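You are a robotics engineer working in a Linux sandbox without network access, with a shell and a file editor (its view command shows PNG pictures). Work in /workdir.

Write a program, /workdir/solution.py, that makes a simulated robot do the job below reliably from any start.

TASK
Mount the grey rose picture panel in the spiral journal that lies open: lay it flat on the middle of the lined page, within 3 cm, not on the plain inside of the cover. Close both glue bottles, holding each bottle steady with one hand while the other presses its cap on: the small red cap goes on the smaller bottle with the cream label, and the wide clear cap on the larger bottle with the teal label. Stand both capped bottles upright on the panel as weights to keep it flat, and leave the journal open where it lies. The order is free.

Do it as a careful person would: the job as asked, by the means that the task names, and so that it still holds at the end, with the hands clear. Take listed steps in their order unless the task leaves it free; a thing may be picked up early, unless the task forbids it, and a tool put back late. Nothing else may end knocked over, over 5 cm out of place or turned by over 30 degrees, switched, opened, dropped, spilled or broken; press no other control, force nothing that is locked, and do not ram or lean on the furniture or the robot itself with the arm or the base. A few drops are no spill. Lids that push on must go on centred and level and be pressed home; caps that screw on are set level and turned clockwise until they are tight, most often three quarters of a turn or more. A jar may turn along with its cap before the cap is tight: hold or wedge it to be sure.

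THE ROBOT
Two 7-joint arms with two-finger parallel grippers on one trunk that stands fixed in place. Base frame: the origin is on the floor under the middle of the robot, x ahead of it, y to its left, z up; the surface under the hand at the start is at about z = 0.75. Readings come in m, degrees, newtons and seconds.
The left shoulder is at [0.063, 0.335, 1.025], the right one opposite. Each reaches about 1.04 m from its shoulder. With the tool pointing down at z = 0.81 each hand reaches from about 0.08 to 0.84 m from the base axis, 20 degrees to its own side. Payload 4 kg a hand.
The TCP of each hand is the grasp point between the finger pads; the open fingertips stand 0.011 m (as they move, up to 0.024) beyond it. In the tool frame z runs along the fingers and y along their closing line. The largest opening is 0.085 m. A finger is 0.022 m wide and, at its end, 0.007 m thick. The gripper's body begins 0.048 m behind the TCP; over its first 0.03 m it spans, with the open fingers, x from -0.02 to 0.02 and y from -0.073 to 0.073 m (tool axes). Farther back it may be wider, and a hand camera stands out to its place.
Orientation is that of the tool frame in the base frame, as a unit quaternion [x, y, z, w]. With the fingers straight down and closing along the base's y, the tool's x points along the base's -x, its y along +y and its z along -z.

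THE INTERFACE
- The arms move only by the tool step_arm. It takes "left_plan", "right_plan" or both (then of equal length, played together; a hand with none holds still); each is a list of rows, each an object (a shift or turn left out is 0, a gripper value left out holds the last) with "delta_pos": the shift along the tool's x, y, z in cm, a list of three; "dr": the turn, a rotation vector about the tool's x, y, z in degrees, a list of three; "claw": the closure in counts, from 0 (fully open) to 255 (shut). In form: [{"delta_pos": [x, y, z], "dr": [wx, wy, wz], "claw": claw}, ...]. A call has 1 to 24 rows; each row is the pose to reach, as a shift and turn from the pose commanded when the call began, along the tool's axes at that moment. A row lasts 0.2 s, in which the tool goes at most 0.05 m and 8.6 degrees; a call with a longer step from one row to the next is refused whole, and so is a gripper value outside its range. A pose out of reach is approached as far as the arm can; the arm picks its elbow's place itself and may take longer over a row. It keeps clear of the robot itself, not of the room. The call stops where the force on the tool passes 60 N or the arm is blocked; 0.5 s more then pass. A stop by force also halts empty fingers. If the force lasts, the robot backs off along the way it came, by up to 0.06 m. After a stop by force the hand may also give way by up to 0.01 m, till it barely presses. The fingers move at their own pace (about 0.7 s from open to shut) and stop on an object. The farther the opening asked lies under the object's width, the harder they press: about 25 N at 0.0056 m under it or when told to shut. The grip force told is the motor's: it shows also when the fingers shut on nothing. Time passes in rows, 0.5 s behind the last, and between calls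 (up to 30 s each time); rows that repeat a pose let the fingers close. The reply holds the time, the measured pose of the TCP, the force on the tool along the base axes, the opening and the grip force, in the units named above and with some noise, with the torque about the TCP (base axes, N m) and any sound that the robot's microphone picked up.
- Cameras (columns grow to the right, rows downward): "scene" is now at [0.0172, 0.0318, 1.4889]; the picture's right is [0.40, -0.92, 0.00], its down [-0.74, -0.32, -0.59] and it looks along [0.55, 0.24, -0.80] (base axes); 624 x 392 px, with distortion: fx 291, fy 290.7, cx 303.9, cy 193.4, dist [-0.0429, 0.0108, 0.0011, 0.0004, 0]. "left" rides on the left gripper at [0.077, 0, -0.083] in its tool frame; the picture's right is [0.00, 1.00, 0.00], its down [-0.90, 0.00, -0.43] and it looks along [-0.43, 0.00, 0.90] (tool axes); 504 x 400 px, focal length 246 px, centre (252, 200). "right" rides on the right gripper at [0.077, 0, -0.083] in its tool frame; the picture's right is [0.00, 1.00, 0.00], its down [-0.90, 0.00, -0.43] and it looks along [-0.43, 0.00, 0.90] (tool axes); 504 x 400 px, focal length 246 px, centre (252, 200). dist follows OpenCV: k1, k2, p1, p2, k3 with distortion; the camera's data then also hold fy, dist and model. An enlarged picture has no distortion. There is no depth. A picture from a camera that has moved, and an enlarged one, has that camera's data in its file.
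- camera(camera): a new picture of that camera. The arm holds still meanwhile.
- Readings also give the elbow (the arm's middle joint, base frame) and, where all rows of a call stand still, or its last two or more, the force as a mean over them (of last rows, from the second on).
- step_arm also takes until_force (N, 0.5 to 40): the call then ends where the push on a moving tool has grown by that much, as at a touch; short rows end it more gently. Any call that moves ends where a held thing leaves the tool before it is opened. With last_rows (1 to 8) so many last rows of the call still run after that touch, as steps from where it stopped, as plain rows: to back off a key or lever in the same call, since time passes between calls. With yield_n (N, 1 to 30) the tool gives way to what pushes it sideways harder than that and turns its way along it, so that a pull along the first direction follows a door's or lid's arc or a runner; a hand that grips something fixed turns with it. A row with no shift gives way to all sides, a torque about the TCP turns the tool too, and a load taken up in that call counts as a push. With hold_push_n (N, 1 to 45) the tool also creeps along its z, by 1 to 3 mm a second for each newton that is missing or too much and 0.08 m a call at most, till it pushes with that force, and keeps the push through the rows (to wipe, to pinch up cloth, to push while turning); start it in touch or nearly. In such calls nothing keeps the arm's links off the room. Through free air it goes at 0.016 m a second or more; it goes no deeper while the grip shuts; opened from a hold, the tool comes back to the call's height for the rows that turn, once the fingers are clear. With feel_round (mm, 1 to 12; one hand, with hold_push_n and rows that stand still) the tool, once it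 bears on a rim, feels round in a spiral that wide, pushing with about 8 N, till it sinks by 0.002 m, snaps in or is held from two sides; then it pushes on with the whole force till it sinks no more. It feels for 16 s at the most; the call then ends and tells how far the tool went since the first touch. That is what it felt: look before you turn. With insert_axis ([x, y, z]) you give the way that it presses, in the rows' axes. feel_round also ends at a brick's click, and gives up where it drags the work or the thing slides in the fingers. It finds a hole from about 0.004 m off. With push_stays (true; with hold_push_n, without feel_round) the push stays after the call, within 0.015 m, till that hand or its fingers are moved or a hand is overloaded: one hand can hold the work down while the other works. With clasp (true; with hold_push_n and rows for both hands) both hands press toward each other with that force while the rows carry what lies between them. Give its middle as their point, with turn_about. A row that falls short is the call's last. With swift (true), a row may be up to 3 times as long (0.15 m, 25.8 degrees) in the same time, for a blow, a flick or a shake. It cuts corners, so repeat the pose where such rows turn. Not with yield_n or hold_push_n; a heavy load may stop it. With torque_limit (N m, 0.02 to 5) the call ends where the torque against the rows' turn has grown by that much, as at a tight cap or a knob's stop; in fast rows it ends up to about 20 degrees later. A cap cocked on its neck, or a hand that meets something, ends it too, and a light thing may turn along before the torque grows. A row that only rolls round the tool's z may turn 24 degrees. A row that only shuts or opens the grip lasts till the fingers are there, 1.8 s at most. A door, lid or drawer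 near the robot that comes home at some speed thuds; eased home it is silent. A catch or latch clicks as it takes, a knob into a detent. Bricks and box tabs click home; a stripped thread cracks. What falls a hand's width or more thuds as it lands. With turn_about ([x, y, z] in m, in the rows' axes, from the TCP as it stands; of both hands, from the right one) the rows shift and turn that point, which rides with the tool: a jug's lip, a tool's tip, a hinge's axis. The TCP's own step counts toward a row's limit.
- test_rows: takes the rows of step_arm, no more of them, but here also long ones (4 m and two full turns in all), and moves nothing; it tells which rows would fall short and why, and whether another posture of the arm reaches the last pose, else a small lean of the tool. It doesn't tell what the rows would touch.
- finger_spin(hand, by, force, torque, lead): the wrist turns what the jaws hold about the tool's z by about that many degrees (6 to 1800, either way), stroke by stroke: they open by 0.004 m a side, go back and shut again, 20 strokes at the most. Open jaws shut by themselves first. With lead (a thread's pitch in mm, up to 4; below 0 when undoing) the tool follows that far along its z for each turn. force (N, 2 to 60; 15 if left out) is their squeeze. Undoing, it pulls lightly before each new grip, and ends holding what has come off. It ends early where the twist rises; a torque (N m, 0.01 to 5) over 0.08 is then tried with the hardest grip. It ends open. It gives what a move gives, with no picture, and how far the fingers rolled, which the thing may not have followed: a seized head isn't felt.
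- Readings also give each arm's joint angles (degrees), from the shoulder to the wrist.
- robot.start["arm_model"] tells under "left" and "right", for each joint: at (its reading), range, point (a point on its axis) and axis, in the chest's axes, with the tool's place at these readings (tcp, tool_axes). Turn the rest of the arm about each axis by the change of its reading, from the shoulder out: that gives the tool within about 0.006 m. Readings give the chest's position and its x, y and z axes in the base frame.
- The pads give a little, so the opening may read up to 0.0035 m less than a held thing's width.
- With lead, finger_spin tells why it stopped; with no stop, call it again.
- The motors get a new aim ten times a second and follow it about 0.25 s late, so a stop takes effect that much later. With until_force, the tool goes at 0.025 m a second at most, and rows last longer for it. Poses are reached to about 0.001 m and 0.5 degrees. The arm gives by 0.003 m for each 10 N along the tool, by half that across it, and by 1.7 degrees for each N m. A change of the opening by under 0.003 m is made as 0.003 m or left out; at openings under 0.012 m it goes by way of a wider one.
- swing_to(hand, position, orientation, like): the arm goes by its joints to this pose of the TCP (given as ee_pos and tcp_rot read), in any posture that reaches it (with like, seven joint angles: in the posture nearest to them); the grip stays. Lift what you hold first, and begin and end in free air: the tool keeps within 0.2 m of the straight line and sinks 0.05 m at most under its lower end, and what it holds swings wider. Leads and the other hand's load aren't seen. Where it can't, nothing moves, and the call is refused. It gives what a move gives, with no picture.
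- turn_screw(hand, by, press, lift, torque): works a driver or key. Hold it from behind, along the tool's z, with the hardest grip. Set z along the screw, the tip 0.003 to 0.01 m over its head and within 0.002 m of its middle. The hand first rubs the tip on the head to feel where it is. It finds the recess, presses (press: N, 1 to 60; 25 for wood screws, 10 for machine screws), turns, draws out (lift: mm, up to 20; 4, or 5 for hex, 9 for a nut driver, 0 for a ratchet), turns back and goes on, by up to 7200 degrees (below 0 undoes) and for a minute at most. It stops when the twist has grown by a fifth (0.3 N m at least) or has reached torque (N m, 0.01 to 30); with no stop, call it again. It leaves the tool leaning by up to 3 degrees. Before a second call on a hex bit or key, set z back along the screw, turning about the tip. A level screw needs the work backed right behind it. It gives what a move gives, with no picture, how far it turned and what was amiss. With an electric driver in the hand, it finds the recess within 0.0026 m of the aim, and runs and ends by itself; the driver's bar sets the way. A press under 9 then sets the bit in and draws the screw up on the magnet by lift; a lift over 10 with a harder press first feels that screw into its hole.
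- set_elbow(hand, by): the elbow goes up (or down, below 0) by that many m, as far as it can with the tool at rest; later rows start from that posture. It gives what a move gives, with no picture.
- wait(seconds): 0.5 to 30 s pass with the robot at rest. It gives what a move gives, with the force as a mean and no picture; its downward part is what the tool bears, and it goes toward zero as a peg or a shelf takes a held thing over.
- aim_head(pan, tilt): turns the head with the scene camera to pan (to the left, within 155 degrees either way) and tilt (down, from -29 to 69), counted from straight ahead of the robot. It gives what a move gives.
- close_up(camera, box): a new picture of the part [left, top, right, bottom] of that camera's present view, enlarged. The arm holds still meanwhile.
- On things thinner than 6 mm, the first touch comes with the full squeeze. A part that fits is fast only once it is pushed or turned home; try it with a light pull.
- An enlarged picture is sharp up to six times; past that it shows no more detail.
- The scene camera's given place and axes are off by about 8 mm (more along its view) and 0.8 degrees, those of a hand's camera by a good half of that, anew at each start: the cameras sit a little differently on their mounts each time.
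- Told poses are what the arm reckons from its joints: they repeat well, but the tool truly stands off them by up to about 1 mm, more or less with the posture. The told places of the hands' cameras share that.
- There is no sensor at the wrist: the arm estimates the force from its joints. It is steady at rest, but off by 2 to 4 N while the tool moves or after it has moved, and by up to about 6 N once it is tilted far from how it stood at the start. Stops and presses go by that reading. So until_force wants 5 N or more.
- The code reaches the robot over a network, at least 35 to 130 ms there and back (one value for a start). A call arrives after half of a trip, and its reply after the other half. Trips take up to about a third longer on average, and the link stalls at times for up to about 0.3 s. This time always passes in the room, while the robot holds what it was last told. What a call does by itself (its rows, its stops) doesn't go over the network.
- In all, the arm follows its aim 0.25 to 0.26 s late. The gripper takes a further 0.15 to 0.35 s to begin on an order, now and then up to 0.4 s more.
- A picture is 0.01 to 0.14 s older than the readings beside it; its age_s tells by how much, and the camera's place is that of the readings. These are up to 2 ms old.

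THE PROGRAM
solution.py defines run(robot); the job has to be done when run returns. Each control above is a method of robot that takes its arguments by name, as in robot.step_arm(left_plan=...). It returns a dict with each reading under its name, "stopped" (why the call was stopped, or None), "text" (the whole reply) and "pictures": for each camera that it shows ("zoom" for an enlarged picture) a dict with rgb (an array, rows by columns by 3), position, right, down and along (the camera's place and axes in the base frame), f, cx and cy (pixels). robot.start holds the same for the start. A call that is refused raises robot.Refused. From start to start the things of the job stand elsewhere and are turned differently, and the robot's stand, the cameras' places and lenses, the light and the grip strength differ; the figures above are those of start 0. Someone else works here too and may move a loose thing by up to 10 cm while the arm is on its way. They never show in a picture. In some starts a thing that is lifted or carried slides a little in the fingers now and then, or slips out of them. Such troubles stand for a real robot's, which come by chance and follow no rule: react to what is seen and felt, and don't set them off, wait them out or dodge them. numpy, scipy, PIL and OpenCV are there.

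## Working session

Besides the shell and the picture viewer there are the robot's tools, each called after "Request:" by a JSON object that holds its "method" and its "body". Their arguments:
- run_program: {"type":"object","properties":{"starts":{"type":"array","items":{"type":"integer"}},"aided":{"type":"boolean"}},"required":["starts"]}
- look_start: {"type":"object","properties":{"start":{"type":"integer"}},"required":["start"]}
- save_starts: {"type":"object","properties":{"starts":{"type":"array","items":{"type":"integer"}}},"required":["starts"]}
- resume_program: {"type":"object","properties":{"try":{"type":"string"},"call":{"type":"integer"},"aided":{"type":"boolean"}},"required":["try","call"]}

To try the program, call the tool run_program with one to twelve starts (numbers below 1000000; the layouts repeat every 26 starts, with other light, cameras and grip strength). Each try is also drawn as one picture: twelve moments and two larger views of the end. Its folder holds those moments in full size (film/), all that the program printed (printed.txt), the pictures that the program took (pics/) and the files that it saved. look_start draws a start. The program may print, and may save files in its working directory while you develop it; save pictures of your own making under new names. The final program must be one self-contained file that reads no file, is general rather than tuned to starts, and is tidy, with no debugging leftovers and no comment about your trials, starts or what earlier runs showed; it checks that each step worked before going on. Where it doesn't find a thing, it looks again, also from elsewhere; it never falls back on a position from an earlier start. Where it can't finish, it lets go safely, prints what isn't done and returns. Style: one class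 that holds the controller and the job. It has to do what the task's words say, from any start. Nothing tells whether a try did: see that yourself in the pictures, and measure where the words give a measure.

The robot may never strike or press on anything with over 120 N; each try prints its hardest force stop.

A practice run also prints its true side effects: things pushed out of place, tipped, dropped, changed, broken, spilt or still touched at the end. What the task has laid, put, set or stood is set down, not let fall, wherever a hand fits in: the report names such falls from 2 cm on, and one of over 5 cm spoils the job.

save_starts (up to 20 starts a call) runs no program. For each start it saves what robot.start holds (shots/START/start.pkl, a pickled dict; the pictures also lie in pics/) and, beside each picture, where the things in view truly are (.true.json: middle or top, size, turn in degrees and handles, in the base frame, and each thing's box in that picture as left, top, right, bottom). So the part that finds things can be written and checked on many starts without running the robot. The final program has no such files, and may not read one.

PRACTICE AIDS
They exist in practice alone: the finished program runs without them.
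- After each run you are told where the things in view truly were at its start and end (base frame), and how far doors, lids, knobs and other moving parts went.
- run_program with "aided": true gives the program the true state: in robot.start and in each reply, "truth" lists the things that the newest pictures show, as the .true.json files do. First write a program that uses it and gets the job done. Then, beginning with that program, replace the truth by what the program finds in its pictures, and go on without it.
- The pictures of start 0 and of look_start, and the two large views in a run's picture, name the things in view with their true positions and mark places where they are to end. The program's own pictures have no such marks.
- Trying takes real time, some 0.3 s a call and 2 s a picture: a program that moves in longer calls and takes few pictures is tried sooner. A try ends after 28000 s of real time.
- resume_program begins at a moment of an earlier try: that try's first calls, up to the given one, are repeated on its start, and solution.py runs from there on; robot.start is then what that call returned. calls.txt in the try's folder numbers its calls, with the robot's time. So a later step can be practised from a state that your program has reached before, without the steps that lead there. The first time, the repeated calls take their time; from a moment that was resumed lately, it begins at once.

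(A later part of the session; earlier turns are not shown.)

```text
truly, at the start (base frame, m): rose picture panel middle [0.527, -0.078, 0.751], turned -90.0 degrees; first chipboard page of the brown journal middle [0.46, 0.302, 0.765], turned to -0.0 degrees (shut 0.0, open 180.0); paper glue bottle middle [0.906, 0.086, 0.806], turned -128.0 degrees; tacky glue bottle middle [0.751, 0.16, 0.815], turned -37.0 degrees; second chipboard page of the brown journal middle [0.461, 0.302, 0.762], turned to -0.0 degrees (shut 0.0, open 180.0); third chipboard page of the brown journal middle [0.461, 0.302, 0.76], turned to -0.0 degrees (shut 0.0, open 180.0); fourth chipboard page of the brown journal middle [0.46, 0.302, 0.758], turned to -0.0 degrees (shut 0.0, open 180.0); fifth chipboard page of the brown journal middle [0.461, 0.302, 0.756], turned to -0.0 degrees (shut 0.0, open 180.0); sixth chipboard page of the brown journal middle [0.461, 0.302, 0.753], turned to -0.0 degrees (shut 0.0, open 180.0); brown spiral journal middle [0.462, 0.31, 0.761], turned -102.0 degrees; bone folder middle [0.645, -0.083, 0.752], turned 82.0 degrees; brown journal cover middle [0.492, 0.451, 0.751], turned to 180.0 degrees (shut 0.0, open 180.0); pencil middle [0.625, -0.27, 0.754], turned -87.0 degrees; clear glue cap middle [0.57, 0.15, 0.767], turned -90.0 degrees; eraser middle [0.75, -0.085, 0.756], turned -70.0 degrees; ivory paper rosebud middle [0.756, 0.324, 0.757], turned -12.0 degrees
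truly, at the end (base frame, m): rose picture panel middle [0.527, -0.078, 0.751], turned -90.0 degrees; first chipboard page of the brown journal middle [0.46, 0.302, 0.765], turned to -0.0 degrees (shut 0.0, open 180.0); paper glue bottle middle [0.906, 0.086, 0.806], turned -128.0 degrees; tacky glue bottle middle [0.751, 0.16, 0.815], turned -37.0 degrees; clear glue cap middle [0.57, 0.15, 0.767], turned -90.0 degrees; pencil middle [0.625, -0.27, 0.754], turned -87.0 degrees; second chipboard page of the brown journal middle [0.461, 0.302, 0.762], turned to -0.0 degrees (shut 0.0, open 180.0); fourth chipboard page of the brown journal middle [0.46, 0.302, 0.758], turned to -0.0 degrees (shut 0.0, open 180.0); bone folder middle [0.645, -0.083, 0.752], turned 82.0 degrees; brown spiral journal middle [0.462, 0.31, 0.761], turned -102.0 degrees; small pale pink paper rose middle [0.766, 0.299, 0.759], turned 89.0 degrees; ivory paper rosebud middle [0.756, 0.324, 0.757], turned -12.0 degrees; eraser middle [0.75, -0.085, 0.756], turned -70.0 degrees; small pale pink paper rose middle [0.778, 0.328, 0.759], turned -120.0 degrees; pale pink paper rosebud middle [0.789, 0.308, 0.758], turned 155.0 degrees; small pale pink paper rose middle [0.8, 0.288, 0.759], turned 96.0 degrees
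truly, parts that move: first chipboard page of the brown journal turns from 0 (shut) to 180 (open) degrees: -0 at the start, -0 to -0 on the way, -0 at the end; second chipboard page of the brown journal turns from 0 (shut) to 180 (open) degrees: -0 at the start, -0 to -0 on the way, -0 at the end; third chipboard page of the brown journal turns from 0 (shut) to 180 (open) degrees: -0 at the start, -0 to -0 on the way, -0 at the end; fourth chipboard page of the brown journal turns from 0 (shut) to 180 (open) degrees: -0 at the start, -0 to -0 on the way, -0 at the end; fifth chipboard page of the brown journal turns from 0 (shut) to 180 (open) degrees: -0 at the start, -0 to -0 on the way, -0 at the end; sixth chipboard page of the brown journal turns from 0 (shut) to 180 (open) degrees: -0 at the start, -0 to -0 on the way, -0 at the end; brown journal cover turns from 0 (shut) to 180 (open) degrees: 180 at the start, 180 to 180 on the way, 180 at the end
the brown journal', 'centre': [0.46, 0.302, 0.765], 'handles': [[0.445, 0.231, 0.765]], 'moves': 'turns', 'axis': [-0.98, 0.21, 0.0], 'pivot': [0.476, 0.375, 0.759], 'now': -0.0, 'shut_open': [0.0, 180.0]}, {'name': 'paper glue bottle', 'centre': [0.906, 0.086, 0.806], 'size': [0.034, 0.034, 0.113], 'yaw': -128.0, 'tilt': 0, 'foot_top_z': [0.75, 0.863]}, {'name': 'tacky glue bottle', 'centre': [0.751, 0.16, 0.815], 'size': [0.042, 0.042, 0.131], 'yaw': -37.0, 'tilt': 0, 'foot_top_z': [0.75, 0.881]}, {'name': 'clear glue cap', 'centre': [0.57, 0.15, 0.767], 'size': [0.029, 0.031, 0.034], 'yaw': -90.0, 'tilt': 0, 'foot_top_z': [0.75, 0.784]}, {'name': 'pencil', 'centre': [0.625, -0.27, 0.754], 'size': [0.172, 0.008, 0.008], 'yaw': -87.0, 'tilt': 0, 'foot_top_z': [0.75, 0.758]}, {'name': 'second chipboard page of the brown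 journal', 'centre': [0.461, 0.302, 0.762], 'handles': [[0.445, 0.231, 0.762]], 'moves': 'turns', 'axis': [-0.98, 0.21, 0.0], 'pivot': [0.476, 0.375, 0.759], 'now': -0.0, 'shut_open': [0.0, 180.0]}, {'name': 'fourth chipboard page of the brown journal', 'centre': [0.46, 0.302, 0.758], 'handles': [[0.445, 0.231, 0.758]], 'moves': 'turns', 'axis': [-0.98, 0.21, 0.0], 'pivot': [0.476, 0.375, 0.759], 'now': -0.0, 'shut_open': [0.0, 180.0]}, {'name': 'bone folder', 'centre': [0.645, -0.083, 0.752], 'size': [0.17, 0.022, 0.005], 'yaw': 82.0, 'tilt': 0, 'foot_top_z': [0.75, 0.755]}, {'name': 'brown spiral journal', 'centre': [0.462, 0.31, 0.761], 'size': [0.171, 0.199, 0.022], 'yaw': -102.0, 'tilt': 0, 'foot_top_z': [0.75, 0.772]}, {'name': 'small pale pink paper rose', 'centre': [0.766, 0.299, 0.759], 'size': [0.027, 0.027, 0.014], 'yaw': 89.0, 'tilt': 0, 'foot_top_z': [0.752, 0.766]}, {'name': 'ivory paper rosebud', 'centre': [0.756, 0.324, 0.757], 'size': [0.02, 0.019, 0.01], 'yaw': -12.0, 'tilt': 0, 'foot_top_z': [0.752, 0.762]}, {'name': 'eraser', 'centre': [0.75, -0.085, 0.756], 'size': [0.062, 0.022, 0.012], 'yaw': -70.0, 'tilt': 0, 'foot_top_z': [0.75, 0.762]}, {'name': 'small pale pink paper rose', 'centre': [0.778, 0.328, 0.759], 'size': [0.027, 0.026, 0.014], 'yaw': -120.0, 'tilt': 0, 'foot_top_z': [0.752, 0.766]}, {'name': 'pale pink paper rosebud', 'centre': [0.789, 0.308, 0.758], 'size': [0.02, 0.019, 0.011], 'yaw': 155.0, 'tilt': 0, 'foot_top_z': [0.752, 0.763]}, {'name': 'small pale pink paper rose', 'centre': [0.8, 0.288, 0.759], 'size': [0.026, 0.026, 0.013], 'yaw': 96.0, 'tilt': 0, 'foot_top_z': [0.752, 0.765]}], 'pictures': {}}

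start 8: the program ran to its end; ended at 4 s after 9 calls; force stops 0; side effects: none; picture: runs/009_start8/film.png
truly, at the start (base frame, m): rose picture panel middle [0.365, 0.004, 0.751], turned -90.0 degrees; first chipboard page of the brown journal middle [0.41, 0.252, 0.765], turned to -0.0 degrees (shut 0.0, open 180.0); paper glue bottle middle [0.545, -0.227, 0.806], turned 0.0 degrees; tacky glue bottle middle [0.654, -0.045, 0.815], turned 161.0 degrees; second chipboard page of the brown journal middle [0.41, 0.252, 0.762], turned to -0.0 degrees (shut 0.0, open 180.0); third chipboard page of the brown journal middle [0.411, 0.252, 0.76], turned to -0.0 degrees (shut 0.0, open 180.0); fourth chipboard page of the brown journal middle [0.41, 0.252, 0.758], turned to -0.0 degrees (shut 0.0, open 180.0); fifth chipboard page of the brown journal middle [0.41, 0.252, 0.756], turned to -0.0 degrees (shut 0.0, open 180.0); sixth chipboard page of the brown journal middle [0.411, 0.252, 0.753], turned to -0.0 degrees (shut 0.0, open 180.0); brown spiral journal middle [0.412, 0.26, 0.761], turned -102.0 degrees; clear glue cap middle [0.52, 0.1, 0.767], turned -90.0 degrees; brown journal cover middle [0.442, 0.401, 0.751], turned to 180.0 degrees (shut 0.0, open 180.0); ivory paper rosebud middle [0.706, 0.274, 0.757], turned -12.0 degrees; small pale pink paper rose middle [0.716, 0.249, 0.759], turned 89.0 degrees; small pale pink paper rose middle [0.728, 0.278, 0.759], turned -120.0 degrees; bone folder middle [0.595, -0.133, 0.752], turned 82.0 degrees
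truly, at the end (base frame, m): rose picture panel middle [0.365, 0.004, 0.751], turned -90.0 degrees; first chipboard page of the brown journal middle [0.41, 0.252, 0.765], turned to -0.0 degrees (shut 0.0, open 180.0); paper glue bottle middle [0.545, -0.227, 0.806], turned 0.0 degrees; tacky glue bottle middle [0.654, -0.045, 0.815], turned 161.0 degrees; bone folder middle [0.595, -0.133, 0.752], turned 82.0 degrees; pencil middle [0.575, -0.32, 0.754], turned -87.0 degrees; clear glue cap middle [0.52, 0.1, 0.767], turned -90.0 degrees; small pale pink paper rose middle [0.716, 0.249, 0.759], turned 89.0 degrees; ivory paper rosebud middle [0.706, 0.274, 0.757], turned -12.0 degrees; small pale pink paper rose middle [0.728, 0.278, 0.759], turned -120.0 degrees; eraser middle [0.7, -0.135, 0.756], turned -70.0 degrees; pale pink paper rosebud middle [0.739, 0.258, 0.758], turned 155.0 degrees; small pale pink paper rose middle [0.75, 0.238, 0.759], turned 96.0 degrees; small pale pink paper rose middle [0.746, 0.288, 0.764], turned 119.0 degrees; lamp shade middle [0.942, 0.085, 1.064], turned to 0.0 degrees (shut -35.0, open 20.0); medium pale pink paper rose middle [0.76, 0.266, 0.76], turned -117.0 degrees
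truly, parts that move: first chipboard page of the brown journal turns from 0 (shut) to 180 (open) degrees: -0 at the start, -0 to -0 on the way, -0 at the end; second chipboard page of the brown journal turns from 0 (shut) to 180 (open) degrees: -0 at the start, -0 to -0 on the way, -0 at the end; third chipboard page of the brown journal turns from 0 (shut) to 180 (open) degrees: -0 at the start, -0 to -0 on the way, -0 at the end; fourth chipboard page of the brown journal turns from 0 (shut) to 180 (open) degrees: -0 at the start, -0 to -0 on the way, -0 at the end; fifth chipboard page of the brown journal turns from 0 (shut) to 180 (open) degrees: -0 at the start, -0 to -0 on the way, -0 at the end; sixth chipboard page of the brown journal turns from 0 (shut) to 180 (open) degrees: -0 at the start, -0 to -0 on the way, -0 at the end; brown journal cover turns from 0 (shut) to 180 (open) degrees: 180 at the start, 180 to 180 on the way, 180 at the end; lamp shade turns from -35 (shut) to 20 (open) degrees: 0 at the start, 0 to 0 on the way, 0 at the end
e': [0.365, 0.004, 0.751], 'size': [0.106, 0.14, 0.001], 'yaw': -90.0, 'tilt': 0, 'foot_top_z': [0.75, 0.751]}, {'name': 'first chipboard page of the brown journal', 'centre': [0.41, 0.252, 0.765], 'handles': [[0.395, 0.182, 0.765]], 'moves': 'turns', 'axis': [-0.98, 0.21, 0.0], 'pivot': [0.426, 0.325, 0.759], 'now': -0.0, 'shut_open': [0.0, 180.0]}, {'name': 'paper glue bottle', 'centre': [0.545, -0.227, 0.806], 'size': [0.034, 0.034, 0.113], 'yaw': 0.0, 'tilt': 0, 'foot_top_z': [0.75, 0.863]}, {'name': 'tacky glue bottle', 'centre': [0.654, -0.045, 0.815], 'size': [0.042, 0.042, 0.131], 'yaw': 161.0, 'tilt': 0, 'foot_top_z': [0.75, 0.881]}, {'name': 'bone folder', 'centre': [0.595, -0.133, 0.752], 'size': [0.17,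 0.022, 0.005], 'yaw': 82.0, 'tilt': 0, 'foot_top_z': [0.75, 0.755]}, {'name': 'pencil', 'centre': [0.575, -0.32, 0.754], 'size': [0.172, 0.008, 0.008], 'yaw': -87.0, 'tilt': 0, 'foot_top_z': [0.75, 0.758]}, {'name': 'clear glue cap', 'centre': [0.52, 0.1, 0.767], 'size': [0.029, 0.031, 0.034], 'yaw': -90.0, 'tilt': 0, 'foot_top_z': [0.75, 0.784]}, {'name': 'small pale pink paper rose', 'centre': [0.716, 0.249, 0.759], 'size': [0.027, 0.027, 0.014], 'yaw': 89.0, 'tilt': 0, 'foot_top_z': [0.752, 0.766]}, {'name': 'ivory paper rosebud', 'centre': [0.706, 0.274, 0.757], 'size': [0.02, 0.019, 0.01], 'yaw': -12.0, 'tilt': 0, 'foot_top_z': [0.752, 0.762]}, {'name': 'small pale pink paper rose', 'centre': [0.728, 0.278, 0.759], 'size': [0.027, 0.026, 0.014], 'yaw': -120.0, 'tilt': 0, 'foot_top_z': [0.752, 0.766]}, {'name': 'eraser', 'centre': [0.7, -0.135, 0.756], 'size': [0.062, 0.022, 0.012], 'yaw': -70.0, 'tilt': 0, 'foot_top_z': [0.75, 0.762]}, {'name': 'pale pink paper rosebud', 'centre': [0.739, 0.258, 0.758], 'size': [0.02, 0.019, 0.011], 'yaw': 155.0, 'tilt': 0, 'foot_top_z': [0.752, 0.763]}, {'name': 'small pale pink paper rose', 'centre': [0.75, 0.238, 0.759], 'size': [0.026, 0.026, 0.013], 'yaw': 96.0, 'tilt': 0, 'foot_top_z': [0.752, 0.765]}, {'name': 'small pale pink paper rose', 'centre': [0.746, 0.288, 0.764], 'size': [0.025, 0.027, 0.013], 'yaw': 119.0, 'tilt': 100, 'foot_top_z': [0.745, 0.783]}, {'name': 'lamp shade', 'centre': [0.942, 0.085, 1.064], 'moves': 'turns', 'axis': [0.0, -1.0, 0.0], 'pivot': [0.98, 0.104, 1.126], 'now': 0.0, 'shut_open': [-35.0, 20.0]}, {'name': 'medium pale pink paper rose', 'centre': [0.76, 0.266, 0.76], 'size': [0.028, 0.029, 0.015], 'yaw': -117.0, 'tilt': 0, 'foot_top_z': [0.752, 0.767]}], 'pictures': {}}

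start 9: the program ran to its end; ended at 5 s after 9 calls; force stops 0; side effects: none; picture: runs/009_start9/film.png
truly, at the start (base frame, m): rose picture panel middle [0.36, -0.246, 0.751], turned -90.0 degrees; first chipboard page of the brown journal middle [0.41, 0.202, 0.765], turned to -0.0 degrees (shut 0.0, open 180.0); paper glue bottle middle [0.435, -0.002, 0.806], turned -143.0 degrees; tacky glue bottle middle [0.578, -0.018, 0.815], turned -130.0 degrees; second chipboard page of the brown journal middle [0.41, 0.202, 0.762], turned to -0.0 degrees (shut 0.0, open 180.0); third chipboard page of the brown journal middle [0.411, 0.202, 0.76], turned to -0.0 degrees (shut 0.0, open 180.0); fourth chipboard page of the brown journal middle [0.41, 0.202, 0.758], turned to -0.0 degrees (shut 0.0, open 180.0); fifth chipboard page of the brown journal middle [0.41, 0.202, 0.756], turned to -0.0 degrees (shut 0.0, open 180.0); brown spiral journal middle [0.412, 0.21, 0.761], turned -102.0 degrees; bone folder middle [0.595, -0.183, 0.752], turned 82.0 degrees; clear glue cap middle [0.52, 0.05, 0.767], turned -90.0 degrees; pencil middle [0.575, -0.37, 0.754], turned -87.0 degrees; eraser middle [0.7, -0.185, 0.756], turned -70.0 degrees; brown journal cover middle [0.442, 0.351, 0.751], turned to 180.0 degrees (shut 0.0, open 180.0); ivory paper rosebud middle [0.706, 0.224, 0.757], turned -12.0 degrees; small pale pink paper rose middle [0.716, 0.199, 0.759], turned 89.0 degrees
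truly, at the end (base frame, m): rose picture panel middle [0.36, -0.246, 0.751], turned -90.0 degrees; first chipboard page of the brown journal middle [0.41, 0.202, 0.765], turned to -0.0 degrees (shut 0.0, open 180.0); paper glue bottle middle [0.435, -0.002, 0.806], turned -143.0 degrees; tacky glue bottle middle [0.578, -0.018, 0.815], turned -130.0 degrees; bone folder middle [0.595, -0.183, 0.752], turned 82.0 degrees; ivory paper rosebud middle [0.706, 0.224, 0.757], turned -12.0 degrees; eraser middle [0.7, -0.185, 0.756], turned -70.0 degrees; small pale pink paper rose middle [0.716, 0.199, 0.759], turned 89.0 degrees; small pale pink paper rose middle [0.728, 0.228, 0.759], turned -120.0 degrees; small pale pink paper rose middle [0.747, 0.238, 0.764], turned 119.0 degrees; pale pink paper rosebud middle [0.739, 0.208, 0.758], turned 155.0 degrees; pencil middle [0.575, -0.37, 0.754], turned -87.0 degrees; small pale pink paper rose middle [0.75, 0.188, 0.759], turned 96.0 degrees; medium pale pink paper rose middle [0.76, 0.216, 0.76], turned -117.0 degrees; clear glue cap middle [0.52, 0.05, 0.767], turned -90.0 degrees; second chipboard page of the brown journal middle [0.41, 0.202, 0.762], turned to -0.0 degrees (shut 0.0, open 180.0)
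truly, parts that move: first chipboard page of the brown journal turns from 0 (shut) to 180 (open) degrees: -0 at the start, -0 to -0 on the way, -0 at the end; second chipboard page of the brown journal turns from 0 (shut) to 180 (open) degrees: -0 at the start, -0 to -0 on the way, -0 at the end; third chipboard page of the brown journal turns from 0 (shut) to 180 (open) degrees: -0 at the start, -0 to -0 on the way, -0 at the end; fourth chipboard page of the brown journal turns from 0 (shut) to 180 (open) degrees: -0 at the start, -0 to -0 on the way, -0 at the end; fifth chipboard page of the brown journal turns from 0 (shut) to 180 (open) degrees: -0 at the start, -0 to -0 on the way, -0 at the end; brown journal cover turns from 0 (shut) to 180 (open) degrees: 180 at the start, 180 to 180 on the way, 180 at the end; sixth chipboard page of the brown journal turns from 0 (shut) to 180 (open) degrees: -0 at the start, -0 to -0 on the way, -0 at the end
t': 0, 'foot_top_z': [0.75, 0.751]}, {'name': 'first chipboard page of the brown journal', 'centre': [0.41, 0.202, 0.765], 'handles': [[0.395, 0.131, 0.765]], 'moves': 'turns', 'axis': [-0.98, 0.21, 0.0], 'pivot': [0.426, 0.275, 0.759], 'now': -0.0, 'shut_open': [0.0, 180.0]}, {'name': 'paper glue bottle', 'centre': [0.435, -0.002, 0.806], 'size': [0.034, 0.034, 0.113], 'yaw': -143.0, 'tilt': 0, 'foot_top_z': [0.75, 0.863]}, {'name': 'tacky glue bottle', 'centre': [0.578, -0.018, 0.815], 'size': [0.042, 0.042, 0.131], 'yaw': -130.0, 'tilt': 0, 'foot_top_z': [0.75, 0.881]}, {'name': 'bone folder', 'centre': [0.595, -0.183, 0.752], 'size': [0.17, 0.022, 0.005], 'yaw': 82.0, 'tilt': 0, 'foot_top_z': [0.75, 0.755]}, {'name': 'ivory paper rosebud', 'centre': [0.706, 0.224, 0.757], 'size': [0.02, 0.019, 0.01], 'yaw': -12.0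, 'tilt': 0, 'foot_top_z': [0.752, 0.762]}, {'name': 'eraser', 'centre': [0.7, -0.185, 0.756], 'size': [0.062, 0.022, 0.012], 'yaw': -70.0, 'tilt': 0, 'foot_top_z': [0.75, 0.762]}, {'name': 'small pale pink paper rose', 'centre': [0.716, 0.199, 0.759], 'size': [0.027, 0.027, 0.014], 'yaw': 89.0, 'tilt': 0, 'foot_top_z': [0.752, 0.766]}, {'name': 'small pale pink paper rose', 'centre': [0.728, 0.228, 0.759], 'size': [0.027, 0.026, 0.014], 'yaw': -120.0, 'tilt': 0, 'foot_top_z': [0.752, 0.766]}, {'name': 'small pale pink paper rose', 'centre': [0.747, 0.238, 0.764], 'size': [0.025, 0.027, 0.013], 'yaw': 119.0, 'tilt': 100, 'foot_top_z': [0.745, 0.783]}, {'name': 'pale pink paper rosebud', 'centre': [0.739, 0.208, 0.758], 'size': [0.02, 0.019, 0.011], 'yaw': 155.0, 'tilt': 0, 'foot_top_z': [0.752, 0.763]}, {'name': 'pencil', 'centre': [0.575, -0.37, 0.754], 'size': [0.172, 0.008, 0.008], 'yaw': -87.0, 'tilt': 0, 'foot_top_z': [0.75, 0.758]}, {'name': 'small pale pink paper rose', 'centre': [0.75, 0.188, 0.759], 'size': [0.026, 0.026, 0.013], 'yaw': 96.0, 'tilt': 0, 'foot_top_z': [0.752, 0.765]}, {'name': 'medium pale pink paper rose', 'centre': [0.76, 0.216, 0.76], 'size': [0.028, 0.029, 0.015], 'yaw': -117.0, 'tilt': 0, 'foot_top_z': [0.752, 0.767]}, {'name': 'clear glue cap', 'centre': [0.52, 0.05, 0.767], 'size': [0.029, 0.031, 0.034], 'yaw': -90.0, 'tilt': 0, 'foot_top_z': [0.75, 0.784]}, {'name': 'second chipboard page of the brown journal', 'centre': [0.41, 0.202, 0.762], 'handles': [[0.395, 0.131, 0.762]], 'moves': 'turns', 'axis': [-0.98, 0.21, 0.0], 'pivot': [0.426, 0.275, 0.759], 'now': -0.0, 'shut_open': [0.0, 180.0]}], 'pictures': {}}

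start 10: the program ran to its end; ended at 4 s after 9 calls; force stops 0; side effects: none; picture: runs/009_start10/film.png
truly, at the start (base frame, m): rose picture panel middle [0.443, -0.105, 0.751], turned -90.0 degrees; first chipboard page of the brown journal middle [0.36, 0.202, 0.765], turned to -0.0 degrees (shut 0.0, open 180.0); paper glue bottle middle [0.626, -0.04, 0.806], turned -53.0 degrees; tacky glue bottle middle [0.797, 0.03, 0.815], turned 16.0 degrees; bone folder middle [0.545, -0.183, 0.752], turned 82.0 degrees; pencil middle [0.525, -0.37, 0.754], turned -87.0 degrees; second chipboard page of the brown journal middle [0.36, 0.202, 0.762], turned to -0.0 degrees (shut 0.0, open 180.0); fourth chipboard page of the brown journal middle [0.36, 0.202, 0.758], turned to -0.0 degrees (shut 0.0, open 180.0); brown spiral journal middle [0.362, 0.21, 0.761], turned -102.0 degrees; ivory paper rosebud middle [0.656, 0.224, 0.757], turned -12.0 degrees; clear glue cap middle [0.47, 0.05, 0.767], turned -90.0 degrees; eraser middle [0.65, -0.185, 0.756], turned -70.0 degrees; small pale pink paper rose middle [0.666, 0.199, 0.759], turned 89.0 degrees; brown journal cover middle [0.392, 0.351, 0.751], turned to 180.0 degrees (shut 0.0, open 180.0); small pale pink paper rose middle [0.678, 0.228, 0.759], turned -120.0 degrees; small pale pink paper rose middle [0.697, 0.238, 0.764], turned 119.0 degrees
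truly, at the end (base frame, m): rose picture panel middle [0.443, -0.105, 0.751], turned -90.0 degrees; first chipboard page of the brown journal middle [0.36, 0.202, 0.765], turned to -0.0 degrees (shut 0.0, open 180.0); paper glue bottle middle [0.626, -0.04, 0.806], turned -53.0 degrees; tacky glue bottle middle [0.797, 0.03, 0.815], turned 16.0 degrees; ivory paper rosebud middle [0.656, 0.224, 0.757], turned -12.0 degrees; small pale pink paper rose middle [0.666, 0.199, 0.759], turned 89.0 degrees; eraser middle [0.65, -0.185, 0.756], turned -70.0 degrees; small pale pink paper rose middle [0.678, 0.228, 0.759], turned -120.0 degrees; bone folder middle [0.545, -0.183, 0.752], turned 82.0 degrees; small pale pink paper rose middle [0.697, 0.238, 0.764], turned 119.0 degrees; lamp shade middle [0.892, 0.035, 1.064], turned to 0.0 degrees (shut -35.0, open 20.0); pale pink paper rosebud middle [0.689, 0.208, 0.758], turned 155.0 degrees; small pale pink paper rose middle [0.7, 0.188, 0.759], turned 96.0 degrees; medium pale pink paper rose middle [0.71, 0.216, 0.76], turned -117.0 degrees; small ivory paper rose middle [0.713, 0.246, 0.758], turned 30.0 degrees; small pale pink paper rose middle [0.729, 0.235, 0.762], turned -142.0 degrees
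truly, parts that move: first chipboard page of the brown journal turns from 0 (shut) to 180 (open) degrees: -0 at the start, -0 to -0 on the way, -0 at the end; second chipboard page of the brown journal turns from 0 (shut) to 180 (open) degrees: -0 at the start, -0 to -0 on the way, -0 at the end; fourth chipboard page of the brown journal turns from 0 (shut) to 180 (open) degrees: -0 at the start, -0 to -0 on the way, -0 at the end; brown journal cover turns from 0 (shut) to 180 (open) degrees: 180 at the start, 180 to 180 on the way, 180 at the end; third chipboard page of the brown journal turns from 0 (shut) to 180 (open) degrees: -0 at the start, -0 to -0 on the way, -0 at the end; fifth chipboard page of the brown journal turns from 0 (shut) to 180 (open) degrees: -0 at the start, -0 to -0 on the way, -0 at the end; sixth chipboard page of the brown journal turns from 0 (shut) to 180 (open) degrees: -0 at the start, -0 to -0 on the way, -0 at the end; lamp shade turns from -35 (shut) to 20 (open) degrees: 0 at the start, 0 to 0 on the way, 0 at the end
': [0.106, 0.14, 0.001], 'yaw': -90.0, 'tilt': 0, 'foot_top_z': [0.75, 0.751]}, {'name': 'first chipboard page of the brown journal', 'centre': [0.36, 0.202, 0.765], 'handles': [[0.345, 0.131, 0.765]], 'moves': 'turns', 'axis': [-0.98, 0.21, 0.0], 'pivot': [0.376, 0.275, 0.759], 'now': -0.0, 'shut_open': [0.0, 180.0]}, {'name': 'paper glue bottle', 'centre': [0.626, -0.04, 0.806], 'size': [0.034, 0.034, 0.113], 'yaw': -53.0, 'tilt': 0, 'foot_top_z': [0.75, 0.863]}, {'name': 'tacky glue bottle', 'centre': [0.797, 0.03, 0.815], 'size': [0.042, 0.042, 0.131], 'yaw': 16.0, 'tilt': 0, 'foot_top_z': [0.75, 0.881]}, {'name': 'ivory paper rosebud', 'centre': [0.656, 0.224, 0.757], 'size': [0.02, 0.019, 0.01], 'yaw': -12.0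, 'tilt': 0, 'foot_top_z': [0.752, 0.762]}, {'name': 'small pale pink paper rose', 'centre': [0.666, 0.199, 0.759], 'size': [0.027, 0.027, 0.014], 'yaw': 89.0, 'tilt': 0, 'foot_top_z': [0.752, 0.766]}, {'name': 'eraser', 'centre': [0.65, -0.185, 0.756], 'size': [0.062, 0.022, 0.012], 'yaw': -70.0, 'tilt': 0, 'foot_top_z': [0.75, 0.762]}, {'name': 'small pale pink paper rose', 'centre': [0.678, 0.228, 0.759], 'size': [0.027, 0.026, 0.014], 'yaw': -120.0, 'tilt': 0, 'foot_top_z': [0.752, 0.766]}, {'name': 'bone folder', 'centre': [0.545, -0.183, 0.752], 'size': [0.17, 0.022, 0.005], 'yaw': 82.0, 'tilt': 0, 'foot_top_z': [0.75, 0.755]}, {'name': 'small pale pink paper rose', 'centre': [0.697, 0.238, 0.764], 'size': [0.025, 0.027, 0.013], 'yaw': 119.0, 'tilt': 100, 'foot_top_z': [0.745, 0.783]}, {'name': 'lamp shade', 'centre': [0.892, 0.035, 1.064], 'moves': 'turns', 'axis': [0.0, -1.0, 0.0], 'pivot': [0.93, 0.054, 1.126], 'now': 0.0, 'shut_open': [-35.0, 20.0]}, {'name': 'pale pink paper rosebud', 'centre': [0.689, 0.208, 0.758], 'size': [0.02, 0.019, 0.011], 'yaw': 155.0, 'tilt': 0, 'foot_top_z': [0.752, 0.763]}, {'name': 'small pale pink paper rose', 'centre': [0.7, 0.188, 0.759], 'size': [0.026, 0.026, 0.013], 'yaw': 96.0, 'tilt': 0, 'foot_top_z': [0.752, 0.765]}, {'name': 'medium pale pink paper rose', 'centre': [0.71, 0.216, 0.76], 'size': [0.028, 0.029, 0.015], 'yaw': -117.0, 'tilt': 0, 'foot_top_z': [0.752, 0.767]}, {'name': 'small ivory paper rose', 'centre': [0.713, 0.246, 0.758], 'size': [0.023, 0.022, 0.012], 'yaw': 30.0, 'tilt': 0, 'foot_top_z': [0.752, 0.765]}, {'name': 'small pale pink paper rose', 'centre': [0.729, 0.235, 0.762], 'size': [0.025, 0.022, 0.012], 'yaw': -142.0, 'tilt': 95, 'foot_top_z': [0.746, 0.779]}], 'pictures': {}}

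start 11: the program ran to its end; ended at 4 s after 9 calls; force stops 0; side effects: none; picture: runs/009_start11/film.png
truly, at the start (base frame, m): rose picture panel middle [0.313, -0.351, 0.751], turned -90.0 degrees; first chipboard page of the brown journal middle [0.36, 0.252, 0.765], turned to -0.0 degrees (shut 0.0, open 180.0); paper glue bottle middle [0.387, -0.024, 0.806], turned 69.0 degrees; tacky glue bottle middle [0.767, 0.071, 0.815], turned -98.0 degrees; pencil middle [0.525, -0.32, 0.754], turned -87.0 degrees; bone folder middle [0.545, -0.133, 0.752], turned 82.0 degrees; second chipboard page of the brown journal middle [0.361, 0.252, 0.762], turned to -0.0 degrees (shut 0.0, open 180.0); clear glue cap middle [0.47, 0.1, 0.767], turned -90.0 degrees; third chipboard page of the brown journal middle [0.361, 0.252, 0.76], turned to -0.0 degrees (shut 0.0, open 180.0); eraser middle [0.65, -0.135, 0.756], turned -70.0 degrees; fourth chipboard page of the brown journal middle [0.36, 0.252, 0.758], turned to -0.0 degrees (shut 0.0, open 180.0); fifth chipboard page of the brown journal middle [0.361, 0.252, 0.756], turned to -0.0 degrees (shut 0.0, open 180.0); brown spiral journal middle [0.362, 0.26, 0.761], turned -102.0 degrees; hot glue gun middle [0.804, -0.216, 0.77], turned 90.0 degrees; brown journal cover middle [0.392, 0.401, 0.751], turned to 180.0 degrees (shut 0.0, open 180.0); glue gun trigger middle [0.799, -0.212, 0.77], slid to -0.0 (shut 0.0, open 0.012)
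truly, at the end (base frame, m): rose picture panel middle [0.313, -0.351, 0.751], turned -90.0 degrees; first chipboard page of the brown journal middle [0.36, 0.252, 0.765], turned to -0.0 degrees (shut 0.0, open 180.0); paper glue bottle middle [0.387, -0.024, 0.806], turned 69.0 degrees; tacky glue bottle middle [0.767, 0.071, 0.815], turned -98.0 degrees; lamp shade middle [0.892, 0.085, 1.064], turned to 0.0 degrees (shut -35.0, open 20.0); gold stud middle [0.601, 0.171, 0.754], turned -90.0 degrees; small pale pink paper rose middle [0.666, 0.249, 0.759], turned 89.0 degrees; ivory paper rosebud middle [0.656, 0.274, 0.757], turned -12.0 degrees; small pale pink paper rose middle [0.678, 0.278, 0.759], turned -120.0 degrees; pale pink paper rosebud middle [0.689, 0.258, 0.758], turned 155.0 degrees; eraser middle [0.65, -0.135, 0.756], turned -70.0 degrees; small pale pink paper rose middle [0.7, 0.238, 0.759], turned 96.0 degrees; bone folder middle [0.545, -0.133, 0.752], turned 82.0 degrees; small pale pink paper rose middle [0.697, 0.288, 0.764], turned 119.0 degrees; medium pale pink paper rose middle [0.71, 0.266, 0.76], turned -117.0 degrees; pencil middle [0.525, -0.32, 0.754], turned -87.0 degrees
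truly, parts that move: first chipboard page of the brown journal turns from 0 (shut) to 180 (open) degrees: -0 at the start, -0 to -0 on the way, -0 at the end; second chipboard page of the brown journal turns from 0 (shut) to 180 (open) degrees: -0 at the start, -0 to -0 on the way, -0 at the end; third chipboard page of the brown journal turns from 0 (shut) to 180 (open) degrees: -0 at the start, -0 to -0 on the way, -0 at the end; fourth chipboard page of the brown journal turns from 0 (shut) to 180 (open) degrees: -0 at the start, -0 to -0 on the way, -0 at the end; fifth chipboard page of the brown journal turns from 0 (shut) to 180 (open) degrees: -0 at the start, -0 to -0 on the way, -0 at the end; brown journal cover turns from 0 (shut) to 180 (open) degrees: 180 at the start, 180 to 180 on the way, 180 at the end; glue gun trigger slides from 0 (shut) to 12 (open) mm: -0 at the start, -0 to -0 on the way, -0 at the end; sixth chipboard page of the brown journal turns from 0 (shut) to 180 (open) degrees: -0 at the start, -0 to -0 on the way, -0 at the end
-0.351, 0.751], 'size': [0.106, 0.14, 0.001], 'yaw': -90.0, 'tilt': 0, 'foot_top_z': [0.75, 0.751]}, {'name': 'first chipboard page of the brown journal', 'centre': [0.36, 0.252, 0.765], 'handles': [[0.345, 0.181, 0.765]], 'moves': 'turns', 'axis': [-0.98, 0.21, 0.0], 'pivot': [0.376, 0.325, 0.759], 'now': -0.0, 'shut_open': [0.0, 180.0]}, {'name': 'paper glue bottle', 'centre': [0.387, -0.024, 0.806], 'size': [0.034, 0.034, 0.113], 'yaw': 69.0, 'tilt': 0, 'foot_top_z': [0.75, 0.863]}, {'name': 'tacky glue bottle', 'centre': [0.767, 0.071, 0.815], 'size': [0.042, 0.042, 0.131], 'yaw': -98.0, 'tilt': 0, 'foot_top_z': [0.75, 0.881]}, {'name': 'lamp shade', 'centre': [0.892, 0.085, 1.064], 'moves': 'turns', 'axis':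 [0.0, -1.0, 0.0], 'pivot': [0.93, 0.104, 1.126], 'now': 0.0, 'shut_open': [-35.0, 20.0]}, {'name': 'small pale pink paper rose', 'centre': [0.666, 0.249, 0.759], 'size': [0.027, 0.027, 0.014], 'yaw': 89.0, 'tilt': 0, 'foot_top_z': [0.752, 0.766]}, {'name': 'ivory paper rosebud', 'centre': [0.656, 0.274, 0.757], 'size': [0.02, 0.019, 0.01], 'yaw': -12.0, 'tilt': 0, 'foot_top_z': [0.752, 0.762]}, {'name': 'small pale pink paper rose', 'centre': [0.678, 0.278, 0.759], 'size': [0.027, 0.026, 0.014], 'yaw': -120.0, 'tilt': 0, 'foot_top_z': [0.752, 0.766]}, {'name': 'pale pink paper rosebud', 'centre': [0.689, 0.258, 0.758], 'size': [0.02, 0.019, 0.011], 'yaw': 155.0, 'tilt': 0, 'foot_top_z': [0.752, 0.763]}, {'name': 'eraser', 'centre': [0.65, -0.135, 0.756], 'size': [0.062, 0.022, 0.012], 'yaw': -70.0, 'tilt': 0, 'foot_top_z': [0.75, 0.762]}, {'name': 'small pale pink paper rose', 'centre': [0.7, 0.238, 0.759], 'size': [0.026, 0.026, 0.013], 'yaw': 96.0, 'tilt': 0, 'foot_top_z': [0.752, 0.765]}, {'name': 'bone folder', 'centre': [0.545, -0.133, 0.752], 'size': [0.17, 0.022, 0.005], 'yaw': 82.0, 'tilt': 0, 'foot_top_z': [0.75, 0.755]}, {'name': 'small pale pink paper rose', 'centre': [0.697, 0.288, 0.764], 'size': [0.025, 0.027, 0.013], 'yaw': 119.0, 'tilt': 100, 'foot_top_z': [0.745, 0.783]}, {'name': 'medium pale pink paper rose', 'centre': [0.71, 0.266, 0.76], 'size': [0.028, 0.029, 0.015], 'yaw': -117.0, 'tilt': 0, 'foot_top_z': [0.752, 0.767]}, {'name': 'pencil', 'centre': [0.525, -0.32, 0.754], 'size': [0.172, 0.008, 0.008], 'yaw': -87.0, 'tilt': 0, 'foot_top_z': [0.75, 0.758]}, {'name': 'small ivory paper rose', 'centre': [0.713, 0.296, 0.758], 'size': [0.023, 0.022, 0.012], 'yaw': 30.0, 'tilt': 0, 'foot_top_z': [0.752, 0.765]}], 'pictures': {}}
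```

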